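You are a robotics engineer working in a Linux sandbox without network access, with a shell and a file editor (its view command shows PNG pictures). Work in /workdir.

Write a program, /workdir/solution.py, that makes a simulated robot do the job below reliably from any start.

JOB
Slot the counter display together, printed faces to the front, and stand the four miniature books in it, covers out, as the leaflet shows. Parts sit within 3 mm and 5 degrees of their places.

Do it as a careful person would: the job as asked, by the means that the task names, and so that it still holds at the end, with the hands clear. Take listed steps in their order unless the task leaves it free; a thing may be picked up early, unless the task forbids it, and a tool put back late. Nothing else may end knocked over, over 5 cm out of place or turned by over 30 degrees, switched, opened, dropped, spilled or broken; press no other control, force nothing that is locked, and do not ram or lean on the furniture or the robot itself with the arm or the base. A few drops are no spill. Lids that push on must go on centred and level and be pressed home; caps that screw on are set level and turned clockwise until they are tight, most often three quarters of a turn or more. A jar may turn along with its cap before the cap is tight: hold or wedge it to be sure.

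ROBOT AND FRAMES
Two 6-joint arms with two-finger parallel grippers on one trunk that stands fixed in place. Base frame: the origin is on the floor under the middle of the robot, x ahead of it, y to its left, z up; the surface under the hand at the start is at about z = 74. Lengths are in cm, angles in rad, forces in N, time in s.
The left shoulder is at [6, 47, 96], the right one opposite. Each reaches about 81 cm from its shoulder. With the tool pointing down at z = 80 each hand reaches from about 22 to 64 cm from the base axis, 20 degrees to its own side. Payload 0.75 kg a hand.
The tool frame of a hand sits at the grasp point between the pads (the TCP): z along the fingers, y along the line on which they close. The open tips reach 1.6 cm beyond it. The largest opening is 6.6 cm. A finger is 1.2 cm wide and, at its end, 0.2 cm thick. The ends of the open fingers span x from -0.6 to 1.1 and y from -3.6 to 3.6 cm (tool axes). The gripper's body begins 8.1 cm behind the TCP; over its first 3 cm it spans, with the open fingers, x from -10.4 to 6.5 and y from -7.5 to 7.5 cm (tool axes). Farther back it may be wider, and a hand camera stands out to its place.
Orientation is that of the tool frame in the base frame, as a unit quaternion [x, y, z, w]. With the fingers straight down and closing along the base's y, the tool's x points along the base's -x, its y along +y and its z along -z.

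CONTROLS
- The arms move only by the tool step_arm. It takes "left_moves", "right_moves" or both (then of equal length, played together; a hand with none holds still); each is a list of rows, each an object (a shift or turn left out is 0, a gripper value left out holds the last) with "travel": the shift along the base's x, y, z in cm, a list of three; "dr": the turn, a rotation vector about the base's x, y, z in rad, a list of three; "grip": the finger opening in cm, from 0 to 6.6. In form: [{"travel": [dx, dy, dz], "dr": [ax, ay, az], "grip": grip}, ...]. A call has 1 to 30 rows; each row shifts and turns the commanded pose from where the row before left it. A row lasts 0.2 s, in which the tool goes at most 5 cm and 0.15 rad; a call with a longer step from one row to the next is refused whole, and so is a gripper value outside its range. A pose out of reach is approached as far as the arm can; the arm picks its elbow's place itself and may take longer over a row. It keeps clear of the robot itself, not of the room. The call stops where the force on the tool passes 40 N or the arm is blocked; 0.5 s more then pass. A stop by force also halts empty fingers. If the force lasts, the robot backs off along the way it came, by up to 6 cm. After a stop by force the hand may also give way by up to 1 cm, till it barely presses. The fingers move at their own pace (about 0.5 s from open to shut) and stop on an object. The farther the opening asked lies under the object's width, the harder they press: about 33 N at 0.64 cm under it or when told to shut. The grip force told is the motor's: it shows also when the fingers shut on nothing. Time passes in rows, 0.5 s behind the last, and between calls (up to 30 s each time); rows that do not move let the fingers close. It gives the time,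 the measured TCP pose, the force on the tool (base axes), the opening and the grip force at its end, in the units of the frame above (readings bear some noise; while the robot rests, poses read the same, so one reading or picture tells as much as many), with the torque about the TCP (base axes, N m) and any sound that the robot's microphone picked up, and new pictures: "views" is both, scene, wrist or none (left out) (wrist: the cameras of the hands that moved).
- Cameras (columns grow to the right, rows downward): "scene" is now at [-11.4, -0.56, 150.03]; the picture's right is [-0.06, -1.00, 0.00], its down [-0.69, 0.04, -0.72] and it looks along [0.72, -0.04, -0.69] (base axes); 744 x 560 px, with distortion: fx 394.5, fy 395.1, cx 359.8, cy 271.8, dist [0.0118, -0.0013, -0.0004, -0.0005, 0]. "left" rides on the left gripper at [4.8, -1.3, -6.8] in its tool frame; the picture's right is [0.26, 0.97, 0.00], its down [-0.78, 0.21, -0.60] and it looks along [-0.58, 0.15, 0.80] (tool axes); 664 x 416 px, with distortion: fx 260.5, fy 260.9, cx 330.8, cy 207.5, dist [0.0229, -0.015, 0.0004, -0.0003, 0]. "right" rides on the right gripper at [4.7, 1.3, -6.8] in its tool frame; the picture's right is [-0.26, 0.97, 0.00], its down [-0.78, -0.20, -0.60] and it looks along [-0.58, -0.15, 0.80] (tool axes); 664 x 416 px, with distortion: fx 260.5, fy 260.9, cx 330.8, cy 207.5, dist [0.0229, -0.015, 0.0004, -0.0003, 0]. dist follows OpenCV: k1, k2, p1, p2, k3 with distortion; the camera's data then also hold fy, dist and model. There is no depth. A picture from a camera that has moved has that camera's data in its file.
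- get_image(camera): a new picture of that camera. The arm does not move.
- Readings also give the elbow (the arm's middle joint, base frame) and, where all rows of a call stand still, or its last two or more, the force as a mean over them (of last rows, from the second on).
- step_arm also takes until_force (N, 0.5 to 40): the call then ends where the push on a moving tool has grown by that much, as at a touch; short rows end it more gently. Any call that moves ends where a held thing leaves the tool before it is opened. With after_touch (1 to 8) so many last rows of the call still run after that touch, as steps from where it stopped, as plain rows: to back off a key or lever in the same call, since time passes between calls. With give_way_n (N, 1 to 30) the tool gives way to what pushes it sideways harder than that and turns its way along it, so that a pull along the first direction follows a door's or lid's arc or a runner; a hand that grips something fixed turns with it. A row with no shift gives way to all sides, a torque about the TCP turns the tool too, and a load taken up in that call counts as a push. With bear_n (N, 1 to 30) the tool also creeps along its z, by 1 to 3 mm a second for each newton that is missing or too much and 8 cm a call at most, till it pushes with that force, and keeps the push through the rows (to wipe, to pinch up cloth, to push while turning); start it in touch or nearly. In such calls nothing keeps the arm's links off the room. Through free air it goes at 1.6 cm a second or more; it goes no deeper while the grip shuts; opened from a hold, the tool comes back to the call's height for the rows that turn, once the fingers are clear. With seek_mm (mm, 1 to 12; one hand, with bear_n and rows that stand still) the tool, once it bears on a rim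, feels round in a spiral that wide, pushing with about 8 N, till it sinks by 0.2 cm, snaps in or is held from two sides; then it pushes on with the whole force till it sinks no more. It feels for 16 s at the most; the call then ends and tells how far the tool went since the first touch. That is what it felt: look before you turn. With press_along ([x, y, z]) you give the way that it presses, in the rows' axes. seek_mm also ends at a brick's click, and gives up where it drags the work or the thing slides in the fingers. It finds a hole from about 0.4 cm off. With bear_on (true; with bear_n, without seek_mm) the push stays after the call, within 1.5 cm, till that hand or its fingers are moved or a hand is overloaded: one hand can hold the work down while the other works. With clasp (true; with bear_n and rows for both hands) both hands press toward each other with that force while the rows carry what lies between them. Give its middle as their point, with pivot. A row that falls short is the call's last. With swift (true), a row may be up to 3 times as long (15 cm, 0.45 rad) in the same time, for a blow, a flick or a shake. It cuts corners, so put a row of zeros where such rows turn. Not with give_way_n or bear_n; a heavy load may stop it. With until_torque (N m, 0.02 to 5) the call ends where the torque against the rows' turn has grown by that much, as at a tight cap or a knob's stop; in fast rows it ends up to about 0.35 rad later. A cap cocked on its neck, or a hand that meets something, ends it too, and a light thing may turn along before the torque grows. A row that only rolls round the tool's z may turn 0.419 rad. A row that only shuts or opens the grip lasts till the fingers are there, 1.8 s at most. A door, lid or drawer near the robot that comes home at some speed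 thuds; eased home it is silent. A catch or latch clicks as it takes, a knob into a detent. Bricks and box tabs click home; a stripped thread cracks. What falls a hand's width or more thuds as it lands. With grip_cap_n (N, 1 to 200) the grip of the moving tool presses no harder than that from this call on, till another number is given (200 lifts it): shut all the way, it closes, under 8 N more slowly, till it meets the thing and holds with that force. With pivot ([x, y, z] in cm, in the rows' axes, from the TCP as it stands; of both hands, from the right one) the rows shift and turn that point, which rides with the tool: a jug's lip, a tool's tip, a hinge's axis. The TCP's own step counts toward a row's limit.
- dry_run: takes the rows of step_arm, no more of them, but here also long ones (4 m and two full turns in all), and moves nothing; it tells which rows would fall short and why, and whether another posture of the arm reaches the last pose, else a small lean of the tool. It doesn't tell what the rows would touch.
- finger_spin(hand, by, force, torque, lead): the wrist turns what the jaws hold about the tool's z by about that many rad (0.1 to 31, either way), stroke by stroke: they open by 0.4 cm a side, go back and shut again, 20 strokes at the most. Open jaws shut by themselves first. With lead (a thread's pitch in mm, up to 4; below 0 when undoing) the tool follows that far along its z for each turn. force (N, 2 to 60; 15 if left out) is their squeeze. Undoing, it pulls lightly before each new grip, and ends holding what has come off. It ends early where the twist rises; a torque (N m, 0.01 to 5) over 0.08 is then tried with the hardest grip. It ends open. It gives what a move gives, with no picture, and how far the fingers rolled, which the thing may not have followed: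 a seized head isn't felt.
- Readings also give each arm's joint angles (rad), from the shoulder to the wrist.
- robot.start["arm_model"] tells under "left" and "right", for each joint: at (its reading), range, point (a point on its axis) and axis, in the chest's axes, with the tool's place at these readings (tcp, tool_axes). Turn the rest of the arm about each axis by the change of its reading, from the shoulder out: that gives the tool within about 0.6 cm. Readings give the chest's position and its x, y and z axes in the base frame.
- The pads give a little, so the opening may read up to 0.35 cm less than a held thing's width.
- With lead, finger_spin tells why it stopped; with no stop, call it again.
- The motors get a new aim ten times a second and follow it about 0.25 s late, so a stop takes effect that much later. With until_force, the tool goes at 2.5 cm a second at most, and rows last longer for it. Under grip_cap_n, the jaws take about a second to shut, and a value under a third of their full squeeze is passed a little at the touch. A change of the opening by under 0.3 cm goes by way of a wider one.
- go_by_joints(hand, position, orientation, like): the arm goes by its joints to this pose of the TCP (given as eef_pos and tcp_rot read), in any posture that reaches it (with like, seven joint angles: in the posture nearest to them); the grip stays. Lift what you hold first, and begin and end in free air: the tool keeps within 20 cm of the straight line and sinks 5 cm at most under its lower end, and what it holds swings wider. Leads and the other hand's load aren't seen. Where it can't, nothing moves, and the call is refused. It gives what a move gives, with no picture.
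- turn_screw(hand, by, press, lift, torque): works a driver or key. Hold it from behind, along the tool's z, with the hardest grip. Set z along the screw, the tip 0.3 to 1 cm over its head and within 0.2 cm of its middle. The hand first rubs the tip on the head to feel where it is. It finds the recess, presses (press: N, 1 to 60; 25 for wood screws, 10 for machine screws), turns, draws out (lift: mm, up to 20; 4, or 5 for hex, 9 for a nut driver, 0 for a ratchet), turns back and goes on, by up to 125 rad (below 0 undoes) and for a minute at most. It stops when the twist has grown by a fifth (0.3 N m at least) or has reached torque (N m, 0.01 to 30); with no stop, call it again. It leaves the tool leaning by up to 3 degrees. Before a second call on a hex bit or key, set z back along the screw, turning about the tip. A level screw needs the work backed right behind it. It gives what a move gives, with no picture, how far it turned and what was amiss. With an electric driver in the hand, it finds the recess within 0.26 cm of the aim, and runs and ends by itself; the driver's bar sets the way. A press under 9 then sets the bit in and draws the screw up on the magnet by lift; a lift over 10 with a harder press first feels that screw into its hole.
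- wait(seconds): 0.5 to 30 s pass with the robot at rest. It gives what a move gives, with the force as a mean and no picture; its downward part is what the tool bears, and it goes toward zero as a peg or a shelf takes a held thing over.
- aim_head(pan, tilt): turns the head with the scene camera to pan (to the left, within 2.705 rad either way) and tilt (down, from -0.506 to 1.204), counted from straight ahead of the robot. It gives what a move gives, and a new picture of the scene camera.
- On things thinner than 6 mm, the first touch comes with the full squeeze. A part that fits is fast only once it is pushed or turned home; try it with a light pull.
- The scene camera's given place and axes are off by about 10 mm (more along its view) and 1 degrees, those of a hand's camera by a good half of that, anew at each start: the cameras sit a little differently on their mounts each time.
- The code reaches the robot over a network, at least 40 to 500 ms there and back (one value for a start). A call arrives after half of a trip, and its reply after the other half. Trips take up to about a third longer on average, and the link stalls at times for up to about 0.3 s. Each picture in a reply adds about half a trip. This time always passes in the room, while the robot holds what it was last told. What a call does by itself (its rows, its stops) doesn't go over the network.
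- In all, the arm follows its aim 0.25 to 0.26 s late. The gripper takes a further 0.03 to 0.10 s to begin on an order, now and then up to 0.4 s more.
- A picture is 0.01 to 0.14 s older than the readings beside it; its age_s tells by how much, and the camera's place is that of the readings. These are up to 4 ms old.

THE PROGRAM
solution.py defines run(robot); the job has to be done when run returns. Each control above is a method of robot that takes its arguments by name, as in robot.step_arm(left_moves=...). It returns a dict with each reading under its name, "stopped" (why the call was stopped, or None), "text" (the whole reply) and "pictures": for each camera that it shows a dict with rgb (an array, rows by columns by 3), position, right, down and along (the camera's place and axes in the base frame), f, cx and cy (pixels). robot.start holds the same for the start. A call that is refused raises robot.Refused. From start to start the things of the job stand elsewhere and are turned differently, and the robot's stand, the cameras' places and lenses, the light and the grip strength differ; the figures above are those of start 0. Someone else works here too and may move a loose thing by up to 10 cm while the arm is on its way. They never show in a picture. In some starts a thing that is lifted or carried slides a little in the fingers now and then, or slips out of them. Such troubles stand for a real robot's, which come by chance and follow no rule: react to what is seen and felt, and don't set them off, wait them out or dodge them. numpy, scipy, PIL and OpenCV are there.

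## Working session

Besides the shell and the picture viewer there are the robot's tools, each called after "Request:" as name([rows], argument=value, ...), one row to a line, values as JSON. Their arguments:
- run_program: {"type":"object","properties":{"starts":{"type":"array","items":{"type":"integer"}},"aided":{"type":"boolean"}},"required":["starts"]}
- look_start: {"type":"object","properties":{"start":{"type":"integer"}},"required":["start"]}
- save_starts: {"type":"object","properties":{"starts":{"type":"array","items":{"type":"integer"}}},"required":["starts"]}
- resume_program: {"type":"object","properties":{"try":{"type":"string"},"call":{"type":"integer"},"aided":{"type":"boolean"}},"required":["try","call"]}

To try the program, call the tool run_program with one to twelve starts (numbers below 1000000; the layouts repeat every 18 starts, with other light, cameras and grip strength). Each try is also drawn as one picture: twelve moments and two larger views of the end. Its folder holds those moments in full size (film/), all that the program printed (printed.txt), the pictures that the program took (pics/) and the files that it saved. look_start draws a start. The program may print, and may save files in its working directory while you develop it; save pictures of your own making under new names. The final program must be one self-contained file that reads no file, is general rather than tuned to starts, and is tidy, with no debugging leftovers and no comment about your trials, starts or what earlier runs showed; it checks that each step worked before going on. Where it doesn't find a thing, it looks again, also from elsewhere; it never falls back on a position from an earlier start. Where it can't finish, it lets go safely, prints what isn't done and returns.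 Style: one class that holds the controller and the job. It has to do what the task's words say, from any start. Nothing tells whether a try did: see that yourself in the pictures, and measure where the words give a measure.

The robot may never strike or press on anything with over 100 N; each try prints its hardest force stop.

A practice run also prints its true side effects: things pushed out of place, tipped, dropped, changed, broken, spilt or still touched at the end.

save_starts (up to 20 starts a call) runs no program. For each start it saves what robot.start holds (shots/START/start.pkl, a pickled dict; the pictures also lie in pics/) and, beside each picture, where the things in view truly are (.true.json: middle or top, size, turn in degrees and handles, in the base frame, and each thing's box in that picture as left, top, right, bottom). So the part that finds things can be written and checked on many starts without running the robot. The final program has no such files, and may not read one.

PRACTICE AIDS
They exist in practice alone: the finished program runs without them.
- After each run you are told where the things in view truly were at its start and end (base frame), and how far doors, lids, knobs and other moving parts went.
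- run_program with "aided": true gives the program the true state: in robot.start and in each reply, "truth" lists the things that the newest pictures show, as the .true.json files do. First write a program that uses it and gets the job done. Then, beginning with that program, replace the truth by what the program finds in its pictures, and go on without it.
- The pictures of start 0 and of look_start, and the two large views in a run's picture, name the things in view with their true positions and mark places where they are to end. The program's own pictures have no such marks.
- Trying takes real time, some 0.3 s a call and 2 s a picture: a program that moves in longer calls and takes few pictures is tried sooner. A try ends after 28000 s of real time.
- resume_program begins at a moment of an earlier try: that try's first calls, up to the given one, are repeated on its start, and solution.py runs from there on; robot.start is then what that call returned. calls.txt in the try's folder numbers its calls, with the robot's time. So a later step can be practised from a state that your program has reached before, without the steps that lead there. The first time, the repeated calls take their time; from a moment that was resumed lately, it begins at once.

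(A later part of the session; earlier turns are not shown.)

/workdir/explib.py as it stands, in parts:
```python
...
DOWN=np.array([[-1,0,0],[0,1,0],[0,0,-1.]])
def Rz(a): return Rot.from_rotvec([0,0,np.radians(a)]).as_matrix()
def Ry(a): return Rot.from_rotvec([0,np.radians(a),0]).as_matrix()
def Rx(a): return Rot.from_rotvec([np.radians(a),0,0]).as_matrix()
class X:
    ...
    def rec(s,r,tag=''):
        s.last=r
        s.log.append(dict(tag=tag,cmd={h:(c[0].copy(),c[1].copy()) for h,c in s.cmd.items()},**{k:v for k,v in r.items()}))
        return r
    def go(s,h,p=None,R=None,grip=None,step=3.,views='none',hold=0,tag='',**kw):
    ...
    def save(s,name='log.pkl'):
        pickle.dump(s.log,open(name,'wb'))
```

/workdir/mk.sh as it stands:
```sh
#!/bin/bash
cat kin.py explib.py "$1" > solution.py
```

View /workdir/tmp/a.png

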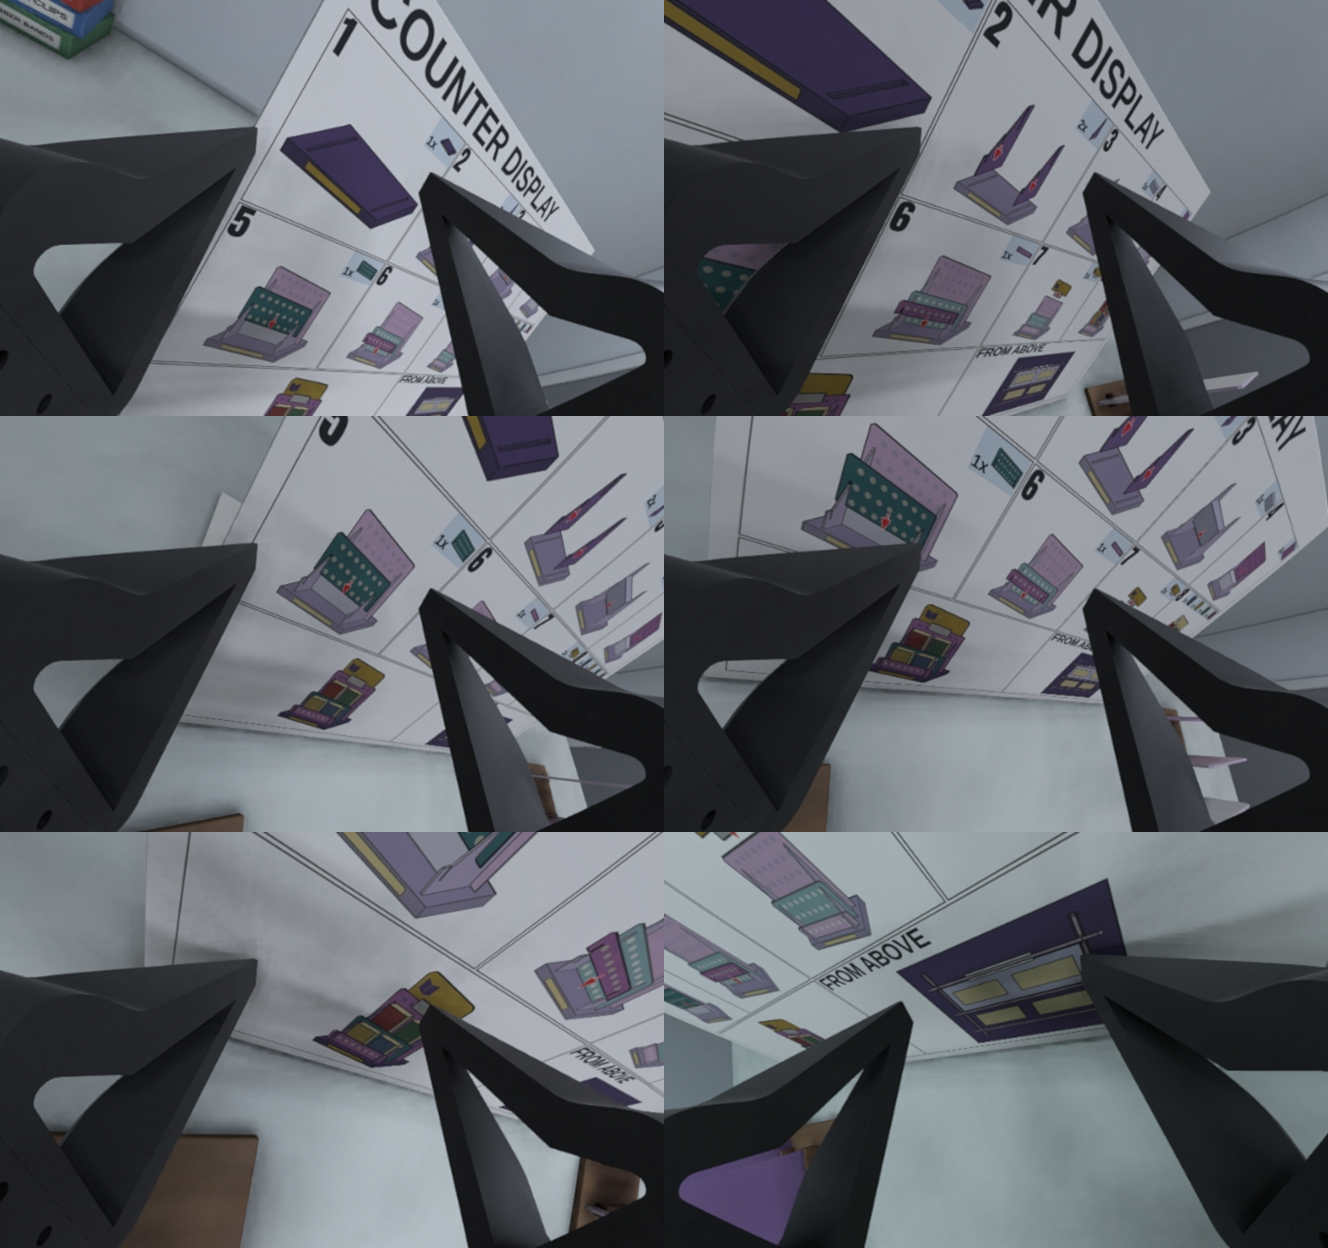

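View /workdir/tmp/b.png

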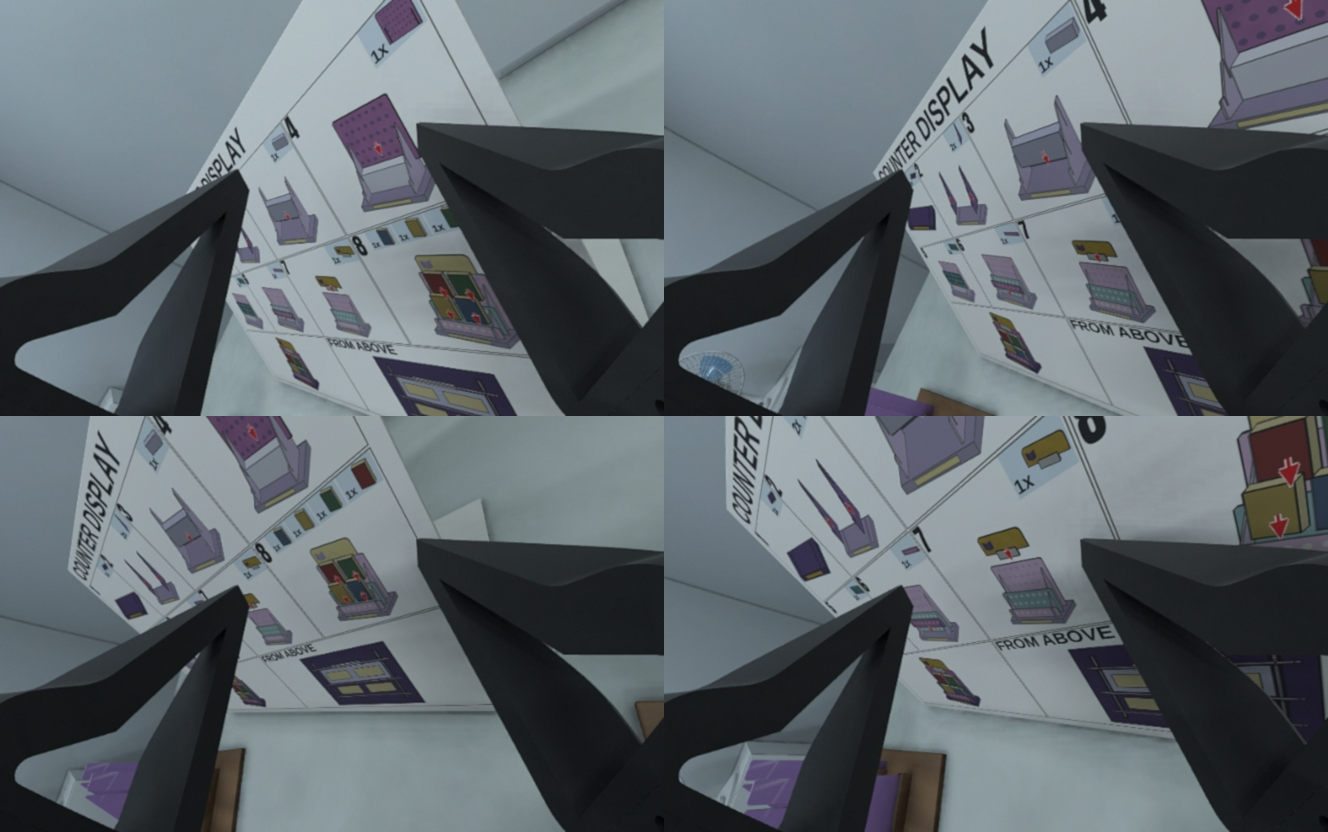

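```bash
cd /workdir; cat > tmp/rect.py <<'EOF'
import cv2,numpy as np,glob,json
from explib import *
fs=sorted(glob.glob('/workdir/runs/004_start15/pics/*.png'))[3:]
def proj(c,P):
    R=np.array([c['right'],c['down'],c['along']]); X=(P-np.array(c['position']))@R.T
    x=X[...,0]/X[...,2];y=X[...,1]/X[...,2];r2=x*x+y*y;k=c['dist']
    f=1+k[0]*r2+k[1]*r2*r2
    bad=(X[...,2]<0.1)|(r2>3)
    u=c['f']*x*f+c['cx'];v=c['fy']*y*f+c['cy']; u[bad]=-1
    return u.astype('f4'),v.astype('f4')
S=50
t=np.radians(27)
u,v=np.meshgrid(np.arange(-23,23,1/S),np.arange(32,-2,-1/S))
P=np.stack([63.05+v*np.sin(t)+1.5,4.4-u,74+v*np.cos(t)],-1)
out=[]
for i,f in enumerate(fs):
    c=json.load(open(f[:-3]+'json')); a,b=proj(c,P)
    im=cv2.remap(cv2.imread(f),a,b,cv2.INTER_CUBIC)
    im=np.clip(im*1.5,0,255).astype('u1')
    cv2.imwrite(f'tmp/r{i}.png',im); out.append(cv2.resize(im,None,fx=.19,fy=.19,interpolation=cv2.INTER_AREA))
cv2.imwrite('tmp/a.png',np.vstack([np.hstack(out[0:3]),np.hstack(out[3:6]),np.hstack(out[6:9]),np.hstack([out[9]]*3)]))
EOF
PYTHONPATH=. python3 tmp/rect.py
```

```text
Traceback (most recent call last):
  File "/workdir/tmp/rect.py", line 1, in <module>
    import cv2,numpy as np,glob,json
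ModuleNotFoundError: No module named 'cv2'
```

View /workdir/tmp/a.png

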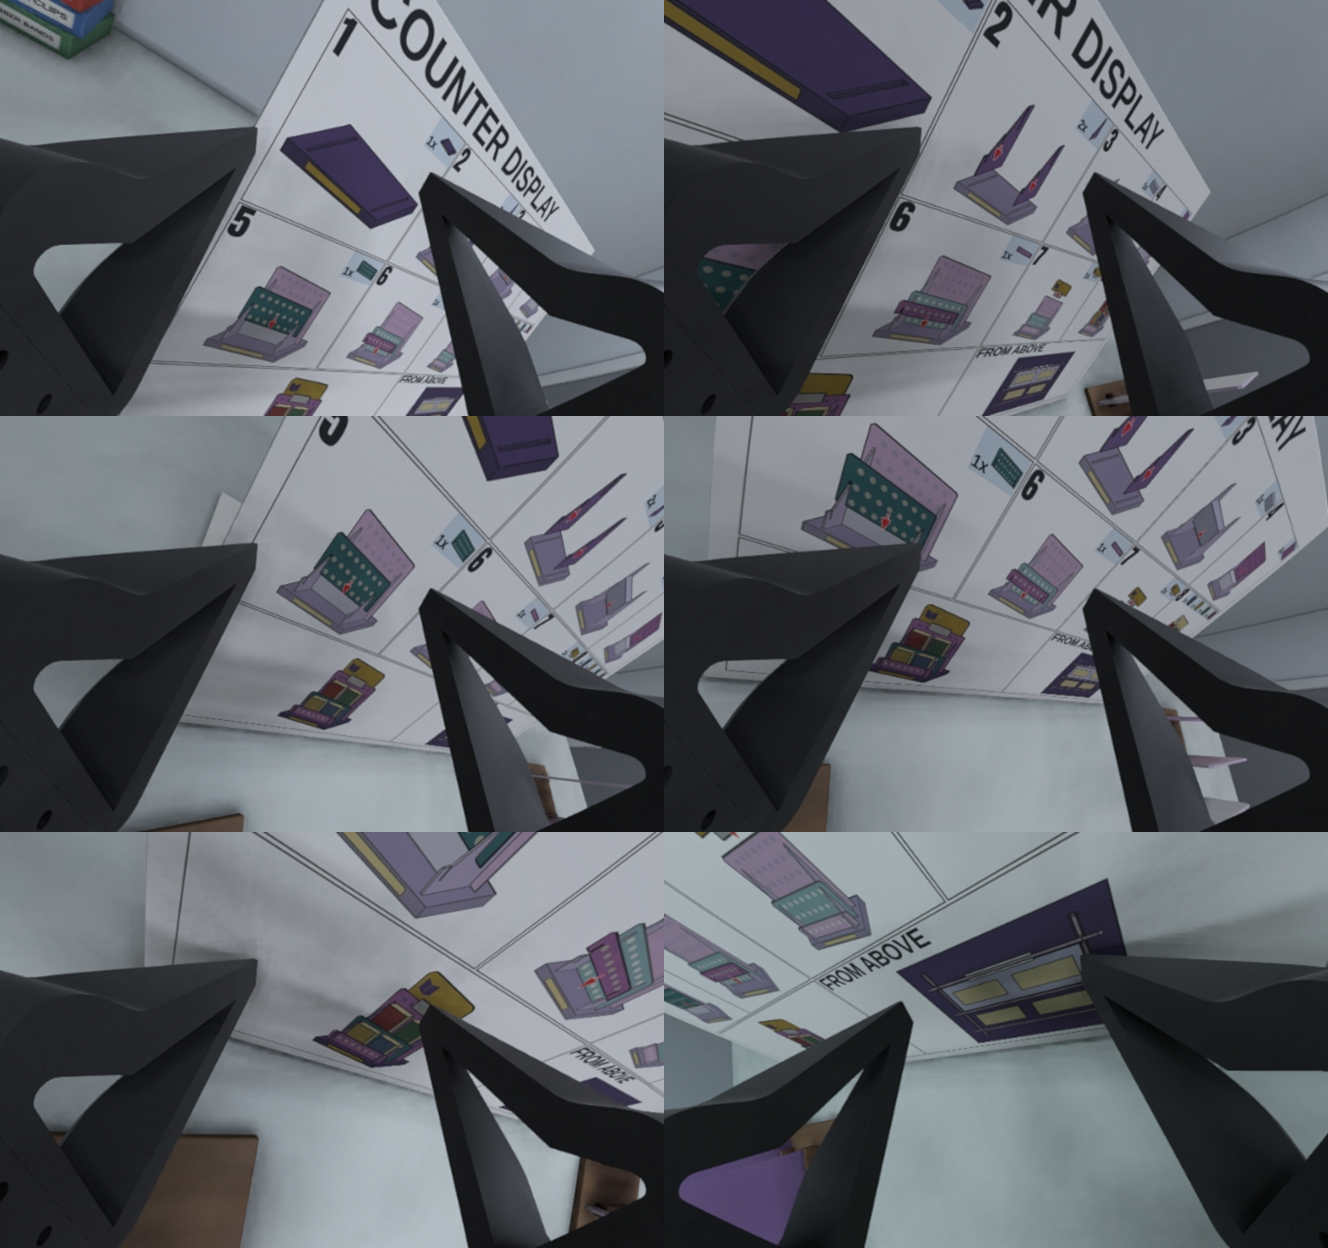

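```bash
cd /workdir; echo $PYTHONPATH; PYTHONPATH=$PYTHONPATH:. python3 tmp/rect.py; python3 -c "
import cv2,numpy as np
R=[cv2.imread(f'tmp/r{i}.png') for i in range(10)]
def crop(i,u,v,w=13,h=11):
    x=int((u+23-w/2)*50);y=int((32-v-h/2)*50)
    return R[i][max(y,0):y+int(h*50),max(x,0):x+int(w*50)]
cv2.imwrite('tmp/b.png',np.vstack([np.hstack([crop(1,-5,23),crop(6,5,23)]),np.hstack([crop(3,-15,15),crop(7,15,15)])]))
"
```

```text
  return u.astype('f4'),v.astype('f4')
```

View /workdir/tmp/a.png

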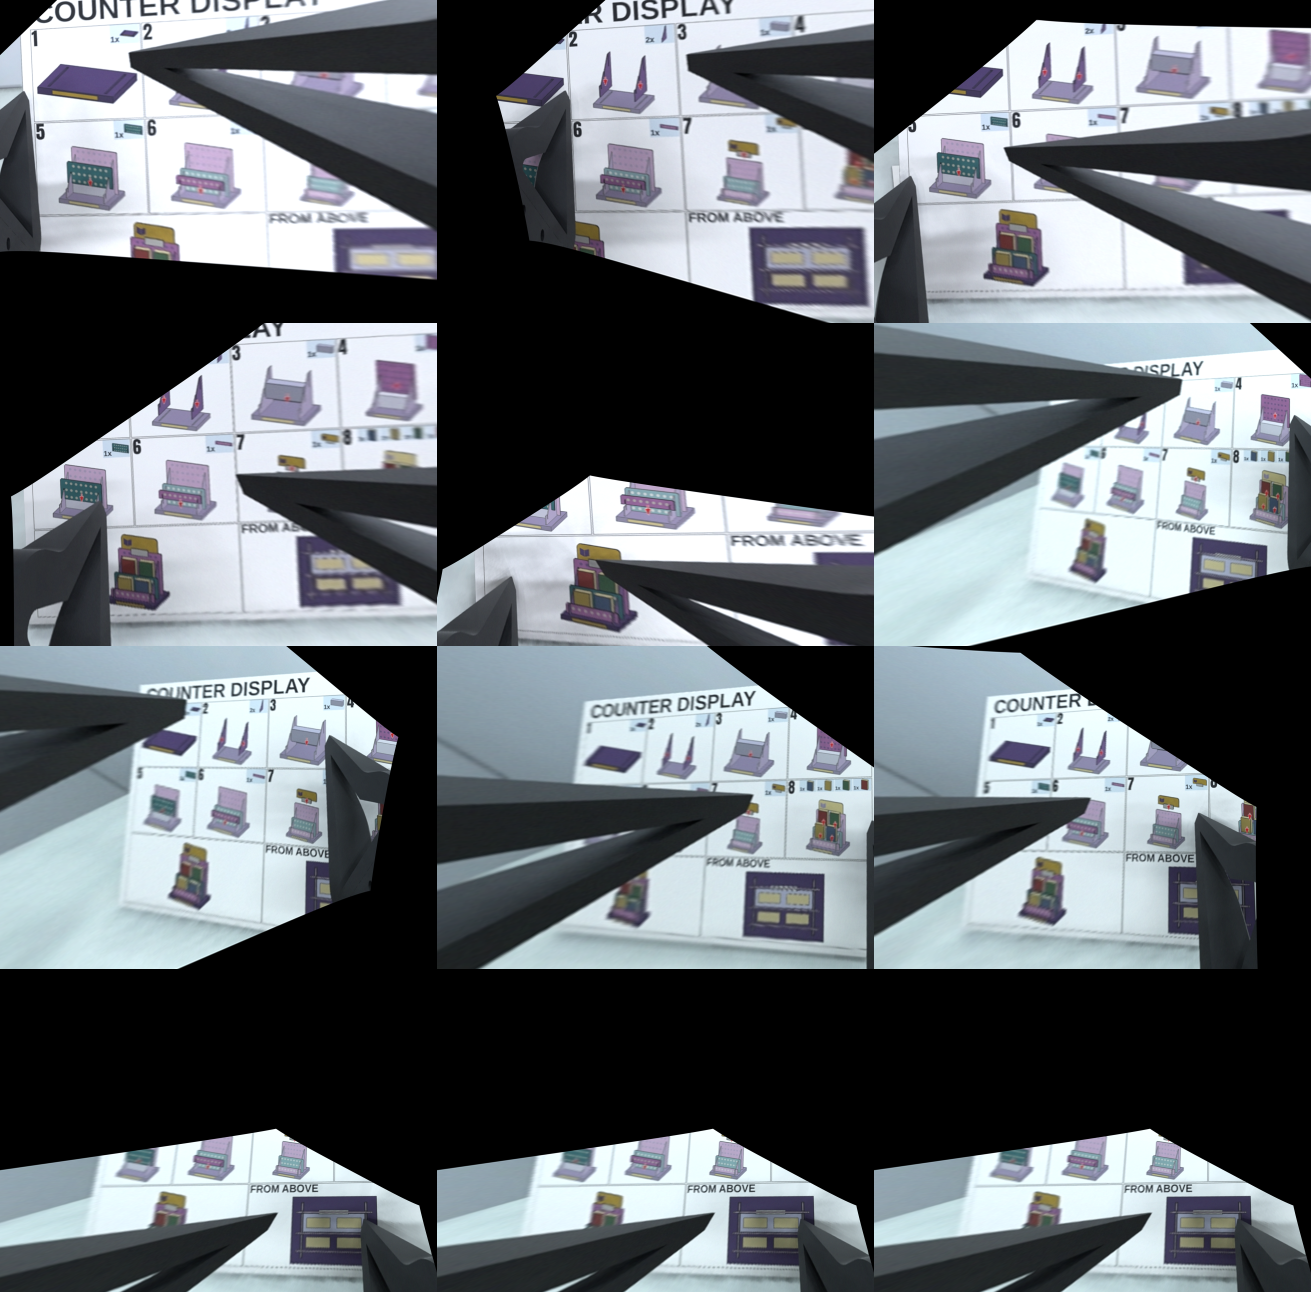

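```bash
cd /workdir; python3 -c "
import cv2,numpy as np
R=[cv2.imread(f'tmp/r{i}.png') for i in range(10)]
def crop(i,x,y,w=640,h=520):
    x=int(x/.19-w/2);y=int(y/.19-h/2)
    return R[i][y:y+h,x:x+w]
cv2.imwrite('tmp/b.png',np.vstack([np.hstack([crop(9,333,260),crop(7,348,260)]),np.hstack([crop(4,160,262),crop(2,143,246)])]))
"
```

```text
(no output)
```

View /workdir/tmp/b.png

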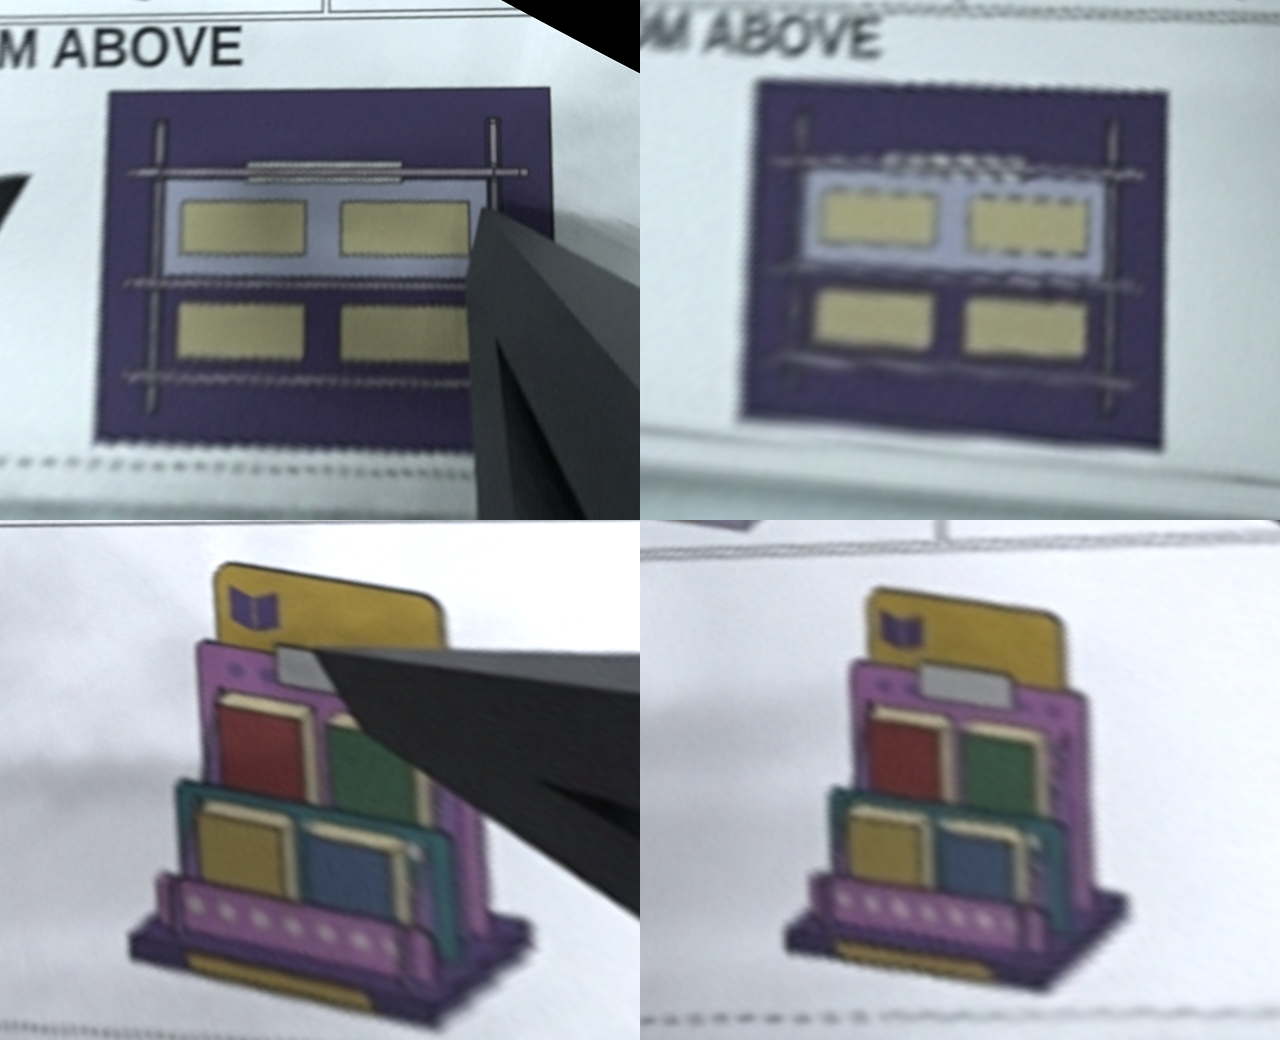

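```bash
cd /workdir; cat > e3.py <<'EOF'
def run(robot):
    x=X(robot)
    x.go('right',[30,-40,108])
    x.go('left',[33,10,103])
    # plinth at 46.6,-2.2
    for p,R in [([38,6,92],Rz(-25)@Ry(0)@DOWN),([42,6,84],Rz(-10)@Ry(0)@DOWN),([46,6.5,81],Rz(0)@Rx(-15)@Ry(0)@DOWN),([44,6.5,84],Rz(-90)@Ry(-10)@DOWN),([34,2,82],Rz(-15)@Ry(-15)@DOWN)]:
        r=x.go('left',p,R,views='wrist',hold=2,tag='pl')
    x.go('left',[34,2,98])
    x.go('left',[36,24,100],DOWN,views='wrist',hold=2)
    x.go('left',[50,24,98],DOWN,views='wrist',hold=2)
    x.go('left',[56,34,96],Rz(-100)@DOWN,views='wrist',hold=2)
    x.go('left',[36,24,104],DOWN)
    # small steps
    for d in ([.1,0,0],[0,.1,0],[0,0,.1],[-.1,0,0],[0,-.1,0],[0,0,-.1]):
        for i in range(8):
            x.go('left',x.cmd['left'][0]+d,tag='small')
    x.go('left',[30,45,108],DOWN)
    x.go('right',[36,-27,96],DOWN,views='wrist',hold=2)
    x.go('right',[46,-27,90],DOWN,views='wrist',hold=2)
    x.go('right',[50,-42,94],Rz(80)@DOWN,views='wrist',hold=2)
    x.go('right',[30,-45,108],DOWN)
    x.rec(robot.aim_head(pan=0,tilt=0.85))
    x.save()
EOF
./mk.sh e3.py
```

```text
(no output)
```

Request:
run_program(starts=[8], aided=true)

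```text
start 8: the program ran to its end; ended at 107 s after 66 calls; force stops 0; side effects: none; picture: runs/005_start8/film.png
truly, at the start (base frame, cm): display plinth middle [46.6, -2.2, 75.0], turned -87.0 degrees; side panel middle [59.5, 24.3, 82.5], turned -102.0 degrees; side panel middle [58.0, 17.4, 82.5], turned -102.0 degrees; front lip middle [39.8, -30.3, 76.6], turned -80.0 degrees; middle panel middle [59.3, -26.9, 79.2], turned -80.0 degrees; back panel middle [65.0, -25.9, 83.3], turned -80.0 degrees; card step middle [44.0, -24.8, 77.8], turned 108.0 degrees; header sign middle [53.1, -28.0, 78.8], turned -80.0 degrees; red miniature book middle [47.6, 18.8, 78.9], turned 168.0 degrees; green miniature book middle [43.2, 29.4, 78.9], turned 168.0 degrees; yellow miniature book middle [49.6, 28.0, 78.9], turned 168.0 degrees; blue miniature book middle [39.8, 19.1, 78.9], turned -106.0 degrees; cross panel holder middle [52.6, -28.0, 75.0], turned -80.0 degrees; side panel holder middle [53.0, 22.5, 75.1], turned -102.0 degrees
truly, at the end (base frame, cm): display plinth middle [46.6, -2.2, 75.0], turned -87.0 degrees; side panel middle [59.5, 24.3, 82.5], turned -102.0 degrees; side panel middle [58.0, 17.4, 82.5], turned -102.0 degrees; front lip middle [39.8, -30.3, 76.6], turned -80.0 degrees; middle panel middle [59.3, -26.9, 79.2], turned -80.0 degrees; back panel middle [65.0, -25.9, 83.3], turned -80.0 degrees; card step middle [44.0, -24.8, 77.8], turned 108.0 degrees; header sign middle [53.1, -28.0, 78.8], turned -80.0 degrees; red miniature book middle [47.6, 18.8, 78.9], turned 168.0 degrees; green miniature book middle [43.2, 29.4, 78.9], turned 168.0 degrees; yellow miniature book middle [49.6, 28.0, 78.9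], turned 168.0 degrees; blue miniature book middle [39.8, 19.1, 78.9], turned -106.0 degrees; cross panel holder middle [52.6, -28.0, 75.0], turned -80.0 degrees
ft t 73.0 cmd [ 36.   24.7 104.8] err [ 0.2  -0.02 -0.12] rot [-0.11  0.69 -0.23] F [3.3, -2.4, 0.0] gap 6.6 None
small left t 74.1 cmd [ 36.   24.6 104.8] err [ 0.18  0.07 -0.11] rot [-0.11  0.69 -0.23] F [1.0, -0.3, -0.3] gap 6.6 None
small left t 75.2 cmd [ 36.   24.5 104.8] err [ 0.17  0.17 -0.1 ] rot [-0.11  0.69 -0.23] F [0.9, -0.2, -1.1] gap 6.6 None
small left t 76.4 cmd [ 36.   24.4 104.8] err [ 0.09  0.15 -0.09] rot [-0.11  0.69 -0.23] F [1.4, -0.3, 0.1] gap 6.6 None
small left t 77.5 cmd [ 36.   24.3 104.8] err [ 0.03  0.17 -0.05] rot [-0.23  0.69 -0.23] F [0.8, -0.8, -0.5] gap 6.6 None
small left t 78.7 cmd [ 36.   24.2 104.8] err [ 0.03  0.26 -0.03] rot [-0.23  0.57 -0.23] F [0.1, -0.2, -0.5] gap 6.6 None
small left t 79.8 cmd [ 36.   24.1 104.8] err [-0.04  0.23 -0.02] rot [-0.23  0.57 -0.23] F [0.0, 0.7, -1.2] gap 6.6 None
small left t 80.9 cmd [ 36.   24.  104.8] err [-0.11  0.27 -0.01] rot [-0.23  0.57 -0.23] F [0.4, 0.8, -1.6] gap 6.6 None
small left t 82.0 cmd [ 36.   24.  104.7] err [-0.1   0.25  0.12] rot [-0.23  0.46 -0.11] F [-1.0, 1.7, -0.9] gap 6.6 None
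small left t 83.2 cmd [ 36.   24.  104.6] err [-0.02  0.2   0.25] rot [-0.46  0.46 -0.23] F [-1.2, 0.9, -0.5] gap 6.6 None
small left t 84.3 cmd [ 36.   24.  104.5] err [0.03 0.15 0.35] rot [-0.46  0.23 -0.23] F [-0.2, 0.4, 0.6] gap 6.6 None
small left t 85.5 cmd [ 36.   24.  104.4] err [0.06 0.11 0.42] rot [-0.57  0.11 -0.23] F [0.5, -0.4, 0.1] gap 6.6 None
small left t 86.6 cmd [ 36.   24.  104.3] err [0.09 0.08 0.51] rot [-0.57  0.   -0.23] F [-0.6, -0.1, 1.8] gap 6.6 None
small left t 87.7 cmd [ 36.   24.  104.2] err [0.1  0.07 0.57] rot [-0.69  0.   -0.23] F [1.3, -1.0, 2.4] gap 6.6 None
small left t 88.9 cmd [ 36.   24.  104.1] err [0.11 0.06 0.54] rot [-0.69  0.   -0.23] F [1.6, 0.2, 1.3] gap 6.6 None
small left t 90.0 cmd [ 36.  24. 104.] err [0.11 0.08 0.53] rot [-0.57  0.   -0.23] F [1.2, -0.2, 2.1] gap 6.6 None
 left t 92.5 cmd [ 30.  45. 108.] err [ 0.44 -0.05  0.36] rot [-0.8   0.11 -0.11] F [2.9, 0.4, 0.7] gap 6.6 None
 right t 95.3 cmd [ 36. -27.  96.] err [-0.15 -0.23  0.04] rot [0.34 0.23 0.  ] F [-0.5, -0.5, 0.2] gap 6.6 None
 right t 97.6 cmd [ 46. -27.  90.] err [-0.5  -0.13 -0.05] rot [ 0.34  0.46 -0.11] F [-4.0, -0.9, 0.2] gap 6.6 None
 right t 101.6 cmd [ 50. -42.  94.] err [-0.38  0.13 -0.77] rot [ 0.48  2.64 -0.07] F [-0.6, 0.8, -2.1] gap 6.6 None
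 right t 105.1 cmd [ 30. -45. 108.] err [ 0.16 -0.03  0.29] rot [0.8  0.11 0.34] F [3.4, 0.8, 1.1] gap 6.6 None
```

```bash
cd /workdir; cut -c1-150 runs/005_start8/printed.txt; ls runs/005_start8/pics/*.png
```

```text
 right t 2.4 cmd [ 30. -40. 108.] err [0.22 0.28 0.51] rot [ 0.46 -0.   -0.35] F [1.4, 0.6, 1.9] gap 6.6 None
 left t 3.9 cmd [ 33.  10. 103.] err [-0.07 -0.13 -0.55] rot [0.69 0.68 0.12] F [3.8, -4.9, 1.2] gap 6.6 None
pl left t 6.3 cmd [38.  6. 92.] err [-0.31  0.29  0.03] rot [-0.05  0.83 -0.07] F [-3.3, 4.2, 0.5] gap 6.6 None
pl left t 8.4 cmd [42.  6. 84.] err [-0.27  0.15 -0.03] rot [-0.21  0.25 -0.44] F [-1.0, 1.2, -0.1] gap 6.6 None
pl left t 10.6 cmd [46.   6.5 81. ] err [0.03 0.23 0.39] rot [-0.29 -0.28  0.5 ] F [1.9, -1.5, 0.9] gap 6.6 None
pl left t 14.9 cmd [44.   6.5 84. ] err [-0.44  0.77 -1.68] rot [1.32 3.2  0.37] F [1.8, -0.9, -0.9] gap 6.6 None
pl left t 18.7 cmd [34.  2. 82.] err [-0.24  0.43 -0.49] rot [ 0.05  0.61 -0.65] F [1.9, -3.0, -0.9] gap 6.6 None
 left t 21.2 cmd [34.  2. 98.] err [ 0.04  0.16 -1.44] rot [ 1.1   0.95 -0.29] F [0.1, -0.2, -1.3] gap 6.6 None
 left t 24.2 cmd [ 36.  24. 100.] err [ 0.02 -0.05 -0.07] rot [-0.34  0.23 -0.23] F [3.8, -1.6, -0.3] gap 6.6 None
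 left t 26.7 cmd [50. 24. 98.] err [-0.16  0.18  0.05] rot [-0.46  0.11 -0.34] F [-4.7, 2.8, -1.1] gap 6.6 None
 left t 31.3 cmd [56. 34. 96.] err [-0.32  0.12  0.07] rot [-0.13  2.29 -0.23] F [-6.0, 1.4, -1.1] gap 6.6 None
 left t 35.4 cmd [ 36.  24. 104.] err [ 0.19 -0.15 -0.02] rot [-0.34  0.57 -0.34] F [2.4, -1.8, 0.9] gap 6.6 None
small left t 36.6 cmd [ 36.1  24.  104. ] err [ 0.04 -0.08  0.  ] rot [-0.11  0.69 -0.11] F [1.3, -1.6, 0.1] gap 6.6 None
small left t 37.7 cmd [ 36.2  24.  104. ] err [-0.07 -0.08  0.  ] rot [-0.11  0.69 -0.23] F [0.1, -0.3, 0.1] gap 6.6 None
small left t 38.9 cmd [ 36.3  24.  104. ] err [-0.17 -0.08  0.01] rot [-0.11  0.69 -0.23] F [-0.1, -0.3, 0.8] gap 6.6 None
small left t 40.0 cmd [ 36.4  24.  104. ] err [-0.22 -0.04  0.03] rot [-0.11  0.69 -0.23] F [-0.1, 0.5, -0.5] gap 6.6 None
small left t 41.2 cmd [ 36.5  24.  104. ] err [-0.25 -0.01  0.13] rot [-0.23  0.46 -0.23] F [-1.6, 0.6, -1.1] gap 6.6 None
small left t 42.4 cmd [ 36.6  24.  104. ] err [-0.26  0.02  0.11] rot [-0.34  0.46 -0.23] F [-1.0, 1.1, -0.7] gap 6.6 None
small left t 43.5 cmd [ 36.7  24.  104. ] err [-0.29 -0.01  0.21] rot [-0.34  0.34 -0.23] F [-2.2, 1.9, -1.9] gap 6.6 None
small left t 44.6 cmd [ 36.8  24.  104. ] err [-0.31  0.05  0.21] rot [-0.34  0.34 -0.23] F [-2.3, 2.0, -1.4] gap 6.6 None
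small left t 45.8 cmd [ 36.8  24.1 104. ] err [-0.21  0.06  0.21] rot [-0.34  0.34 -0.23] F [-2.7, 1.5, -0.8] gap 6.6 None
small left t 46.9 cmd [ 36.8  24.2 104. ] err [-0.2  -0.04  0.22] rot [-0.34  0.34 -0.23] F [-1.9, 1.3, -0.7] gap 6.6 None
small left t 48.0 cmd [ 36.8  24.3 104. ] err [-0.19 -0.14  0.22] rot [-0.34  0.34 -0.34] F [-0.5, 0.8, 0.2] gap 6.6 None
small left t 49.2 cmd [ 36.8  24.4 104. ] err [-0.12 -0.13  0.24] rot [-0.34  0.34 -0.34] F [0.0, -1.3, 0.2] gap 6.6 None
small left t 50.3 cmd [ 36.8  24.5 104. ] err [-0.06 -0.14  0.21] rot [-0.34  0.34 -0.34] F [-0.2, -0.9, 0.3] gap 6.6 None
small left t 51.4 cmd [ 36.8  24.6 104. ] err [-0.01 -0.18  0.23] rot [-0.34  0.34 -0.34] F [1.4, -0.9, 1.4] gap 6.6 None
small left t 52.6 cmd [ 36.8  24.7 104. ] err [ 0.05 -0.18  0.18] rot [-0.34  0.34 -0.23] F [1.6, -2.0, 1.6] gap 6.6 None
small left t 53.7 cmd [ 36.8  24.8 104. ] err [-0.   -0.21  0.09] rot [-0.34  0.46 -0.23] F [0.9, -1.9, 2.1] gap 6.6 None
small left t 54.8 cmd [ 36.8  24.8 104.1] err [ 0.07 -0.09 -0.02] rot [-0.34  0.46 -0.23] F [1.5, -0.5, 0.2] gap 6.6 None
small left t 56.0 cmd [ 36.8  24.8 104.2] err [ 0.02 -0.05 -0.12] rot [-0.23  0.57 -0.23] F [0.6, -0.6, -0.7] gap 6.6 None
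small left t 57.1 cmd [ 36.8  24.8 104.3] err [-0.05 -0.03 -0.18] rot [-0.11  0.8  -0.23] F [-0.1, 0.0, -1.8] gap 6.6 None
small left t 58.2 cmd [ 36.8  24.8 104.4] err [-0.05 -0.03 -0.26] rot [-0.11  0.8  -0.23] F [-0.6, 0.7, -0.7] gap 6.6 None
small left t 59.4 cmd [ 36.8  24.8 104.5] err [-0.09  0.02 -0.3 ] rot [ 0.    0.8  -0.23] F [-1.0, 0.3, -1.2] gap 6.6 None
small left t 60.5 cmd [ 36.8  24.8 104.6] err [-0.11  0.03 -0.36] rot [ 0.    0.92 -0.23] F [-1.5, 0.0, -1.2] gap 6.6 None
small left t 61.6 cmd [ 36.8  24.8 104.7] err [-0.1   0.05 -0.31] rot [ 0.    0.92 -0.23] F [-0.8, 0.7, -2.1] gap 6.6 None
small left t 62.8 cmd [ 36.8  24.8 104.8] err [-0.07  0.05 -0.29] rot [ 0.    0.8  -0.23] F [-1.0, 0.5, -1.3] gap 6.6 None
small left t 63.9 cmd [ 36.7  24.8 104.8] err [ 0.01  0.07 -0.25] rot [ 0.    0.92 -0.23] F [-0.4, -0.3, -1.3] gap 6.6 None
small left t 65.0 cmd [ 36.6  24.8 104.8] err [ 0.11  0.05 -0.27] rot [ 0.    0.92 -0.23] F [2.4, -1.1, 0.2] gap 6.6 None
small left t 66.2 cmd [ 36.5  24.8 104.8] err [ 0.2   0.06 -0.26] rot [ 0.    0.92 -0.23] F [1.3, -1.0, 0.3] gap 6.6 None
small left t 67.3 cmd [ 36.4  24.8 104.8] err [ 0.26  0.01 -0.25] rot [ 0.    0.8  -0.23] F [2.5, -0.9, 0.7] gap 6.6 None
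small left t 68.4 cmd [ 36.3  24.8 104.8] err [ 0.29 -0.02 -0.09] rot [-0.11  0.69 -0.23] F [3.3, -2.4, 1.1] gap 6.6 None
small left t 69.6 cmd [ 36.2  24.8 104.8] err [ 0.33 -0.05 -0.08] rot [-0.11  0.69 -0.23] F [3.1, -2.5, 1.0] gap 6.6 None
small left t 70.7 cmd [ 36.1  24.8 104.8] err [ 0.26 -0.   -0.14] rot [-0.11  0.8  -0.23] F [3.4, -2.6, 1.9] gap 6.6 None
small left t 71.8 cmd [ 36.   24.8 104.8] err [ 0.32 -0.03 -0.16] rot [-0.11  0.8  -0.23] F [3.1, -2.2, 1.1] gap 6.6 None
small left t 73.0 cmd [ 36.   24.7 104.8] err [ 0.2  -0.02 -0.12] rot [-0.11  0.69 -0.23] F [3.3, -2.4, 0.0] gap 6.6 None
small left t 74.1 cmd [ 36.   24.6 104.8] err [ 0.18  0.07 -0.11] rot [-0.11  0.69 -0.23] F [1.0, -0.3, -0.3] gap 6.6 None
small left t 75.2 cmd [ 36.   24.5 104.8] err [ 0.17  0.17 -0.1 ] rot [-0.11  0.69 -0.23] F [0.9, -0.2, -1.1] gap 6.6 None
small left t 76.4 cmd [ 36.   24.4 104.8] err [ 0.09  0.15 -0.09] rot [-0.11  0.69 -0.23] F [1.4, -0.3, 0.1] gap 6.6 None
small left t 77.5 cmd [ 36.   24.3 104.8] err [ 0.03  0.17 -0.05] rot [-0.23  0.69 -0.23] F [0.8, -0.8, -0.5] gap 6.6 None
small left t 78.7 cmd [ 36.   24.2 104.8] err [ 0.03  0.26 -0.03] rot [-0.23  0.57 -0.23] F [0.1, -0.2, -0.5] gap 6.6 None
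small left t 79.8 cmd [ 36.   24.1 104.8] err [-0.04  0.23 -0.02] rot [-0.23  0.57 -0.23] F [0.0, 0.7, -1.2] gap 6.6 None
small left t 80.9 cmd [ 36.   24.  104.8] err [-0.11  0.27 -0.01] rot [-0.23  0.57 -0.23] F [0.4, 0.8, -1.6] gap 6.6 None
small left t 82.0 cmd [ 36.   24.  104.7] err [-0.1   0.25  0.12] rot [-0.23  0.46 -0.11] F [-1.0, 1.7, -0.9] gap 6.6 None
small left t 83.2 cmd [ 36.   24.  104.6] err [-0.02  0.2   0.25] rot [-0.46  0.46 -0.23] F [-1.2, 0.9, -0.5] gap 6.6 None
small left t 84.3 cmd [ 36.   24.  104.5] err [0.03 0.15 0.35] rot [-0.46  0.23 -0.23] F [-0.2, 0.4, 0.6] gap 6.6 None
small left t 85.5 cmd [ 36.   24.  104.4] err [0.06 0.11 0.42] rot [-0.57  0.11 -0.23] F [0.5, -0.4, 0.1] gap 6.6 None
small left t 86.6 cmd [ 36.   24.  104.3] err [0.09 0.08 0.51] rot [-0.57  0.   -0.23] F [-0.6, -0.1, 1.8] gap 6.6 None
small left t 87.7 cmd [ 36.   24.  104.2] err [0.1  0.07 0.57] rot [-0.69  0.   -0.23] F [1.3, -1.0, 2.4] gap 6.6 None
small left t 88.9 cmd [ 36.   24.  104.1] err [0.11 0.06 0.54] rot [-0.69  0.   -0.23] F [1.6, 0.2, 1.3] gap 6.6 None
small left t 90.0 cmd [ 36.  24. 104.] err [0.11 0.08 0.53] rot [-0.57  0.   -0.23] F [1.2, -0.2, 2.1] gap 6.6 None
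 left t 92.5 cmd [ 30.  45. 108.] err [ 0.44 -0.05  0.36] rot [-0.8   0.11 -0.11] F [2.9, 0.4, 0.7] gap 6.6 None
 right t 95.3 cmd [ 36. -27.  96.] err [-0.15 -0.23  0.04] rot [0.34 0.23 0.  ] F [-0.5, -0.5, 0.2] gap 6.6 None
 right t 97.6 cmd [ 46. -27.  90.] err [-0.5  -0.13 -0.05] rot [ 0.34  0.46 -0.11] F [-4.0, -0.9, 0.2] gap 6.6 None
 right t 101.6 cmd [ 50. -42.  94.] err [-0.38  0.13 -0.77] rot [ 0.48  2.64 -0.07] F [-0.6, 0.8, -2.1] gap 6.6 None
 right t 105.1 cmd [ 30. -45. 108.] err [ 0.16 -0.03  0.29] rot [0.8  0.11 0.34] F [3.4, 0.8, 1.1] gap 6.6 None
runs/005_start8/pics/000_left.png
runs/005_start8/pics/000_right.png
runs/005_start8/pics/000_scene.png
runs/005_start8/pics/003_left.png
runs/005_start8/pics/005_left.png
runs/005_start8/pics/006_left.png
runs/005_start8/pics/007_left.png
runs/005_start8/pics/009_left.png
runs/005_start8/pics/012_left.png
runs/005_start8/pics/013_left.png
runs/005_start8/pics/015_left.png
runs/005_start8/pics/077_right.png
runs/005_start8/pics/078_right.png
runs/005_start8/pics/079_right.png
runs/005_start8/pics/082_scene.png
```

```bash
cd /workdir; cat > sheet.py <<'EOF'
#!/usr/bin/env python3
import sys,cv2,numpy as np
def sheet(ims,cols=2,out='tmp/a.png'):
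    h=max(i.shape[0] for i in ims);w=max(i.shape[1] for i in ims)
    ims=[cv2.copyMakeBorder(i,0,h-i.shape[0],0,w-i.shape[1],cv2.BORDER_CONSTANT) for i in ims]
    while len(ims)%cols: ims.append(ims[0]*0)
    cv2.imwrite(out,np.vstack([np.hstack(ims[i:i+cols]) for i in range(0,len(ims),cols)]))
if __name__=='__main__':
    import glob
    out,run=sys.argv[1:3]
    ims=[]
    for n in sys.argv[3:]:
        f=glob.glob(f'runs/{run}*/pics/{n}*.png')[0]
        im=cv2.imread(f); im=np.clip(im*1.3,0,255).astype('u1'); cv2.putText(im,f.split('/')[-1],(5,15),0,.5,(0,255,255)); ims.append(im)
    sheet(ims,out=f'tmp/{out}.png')
EOF
python3 sheet.py a 005 003 005 006 007 009 012; python3 sheet.py b 005 013 015 077 078 079
```

```text
(no output)
```

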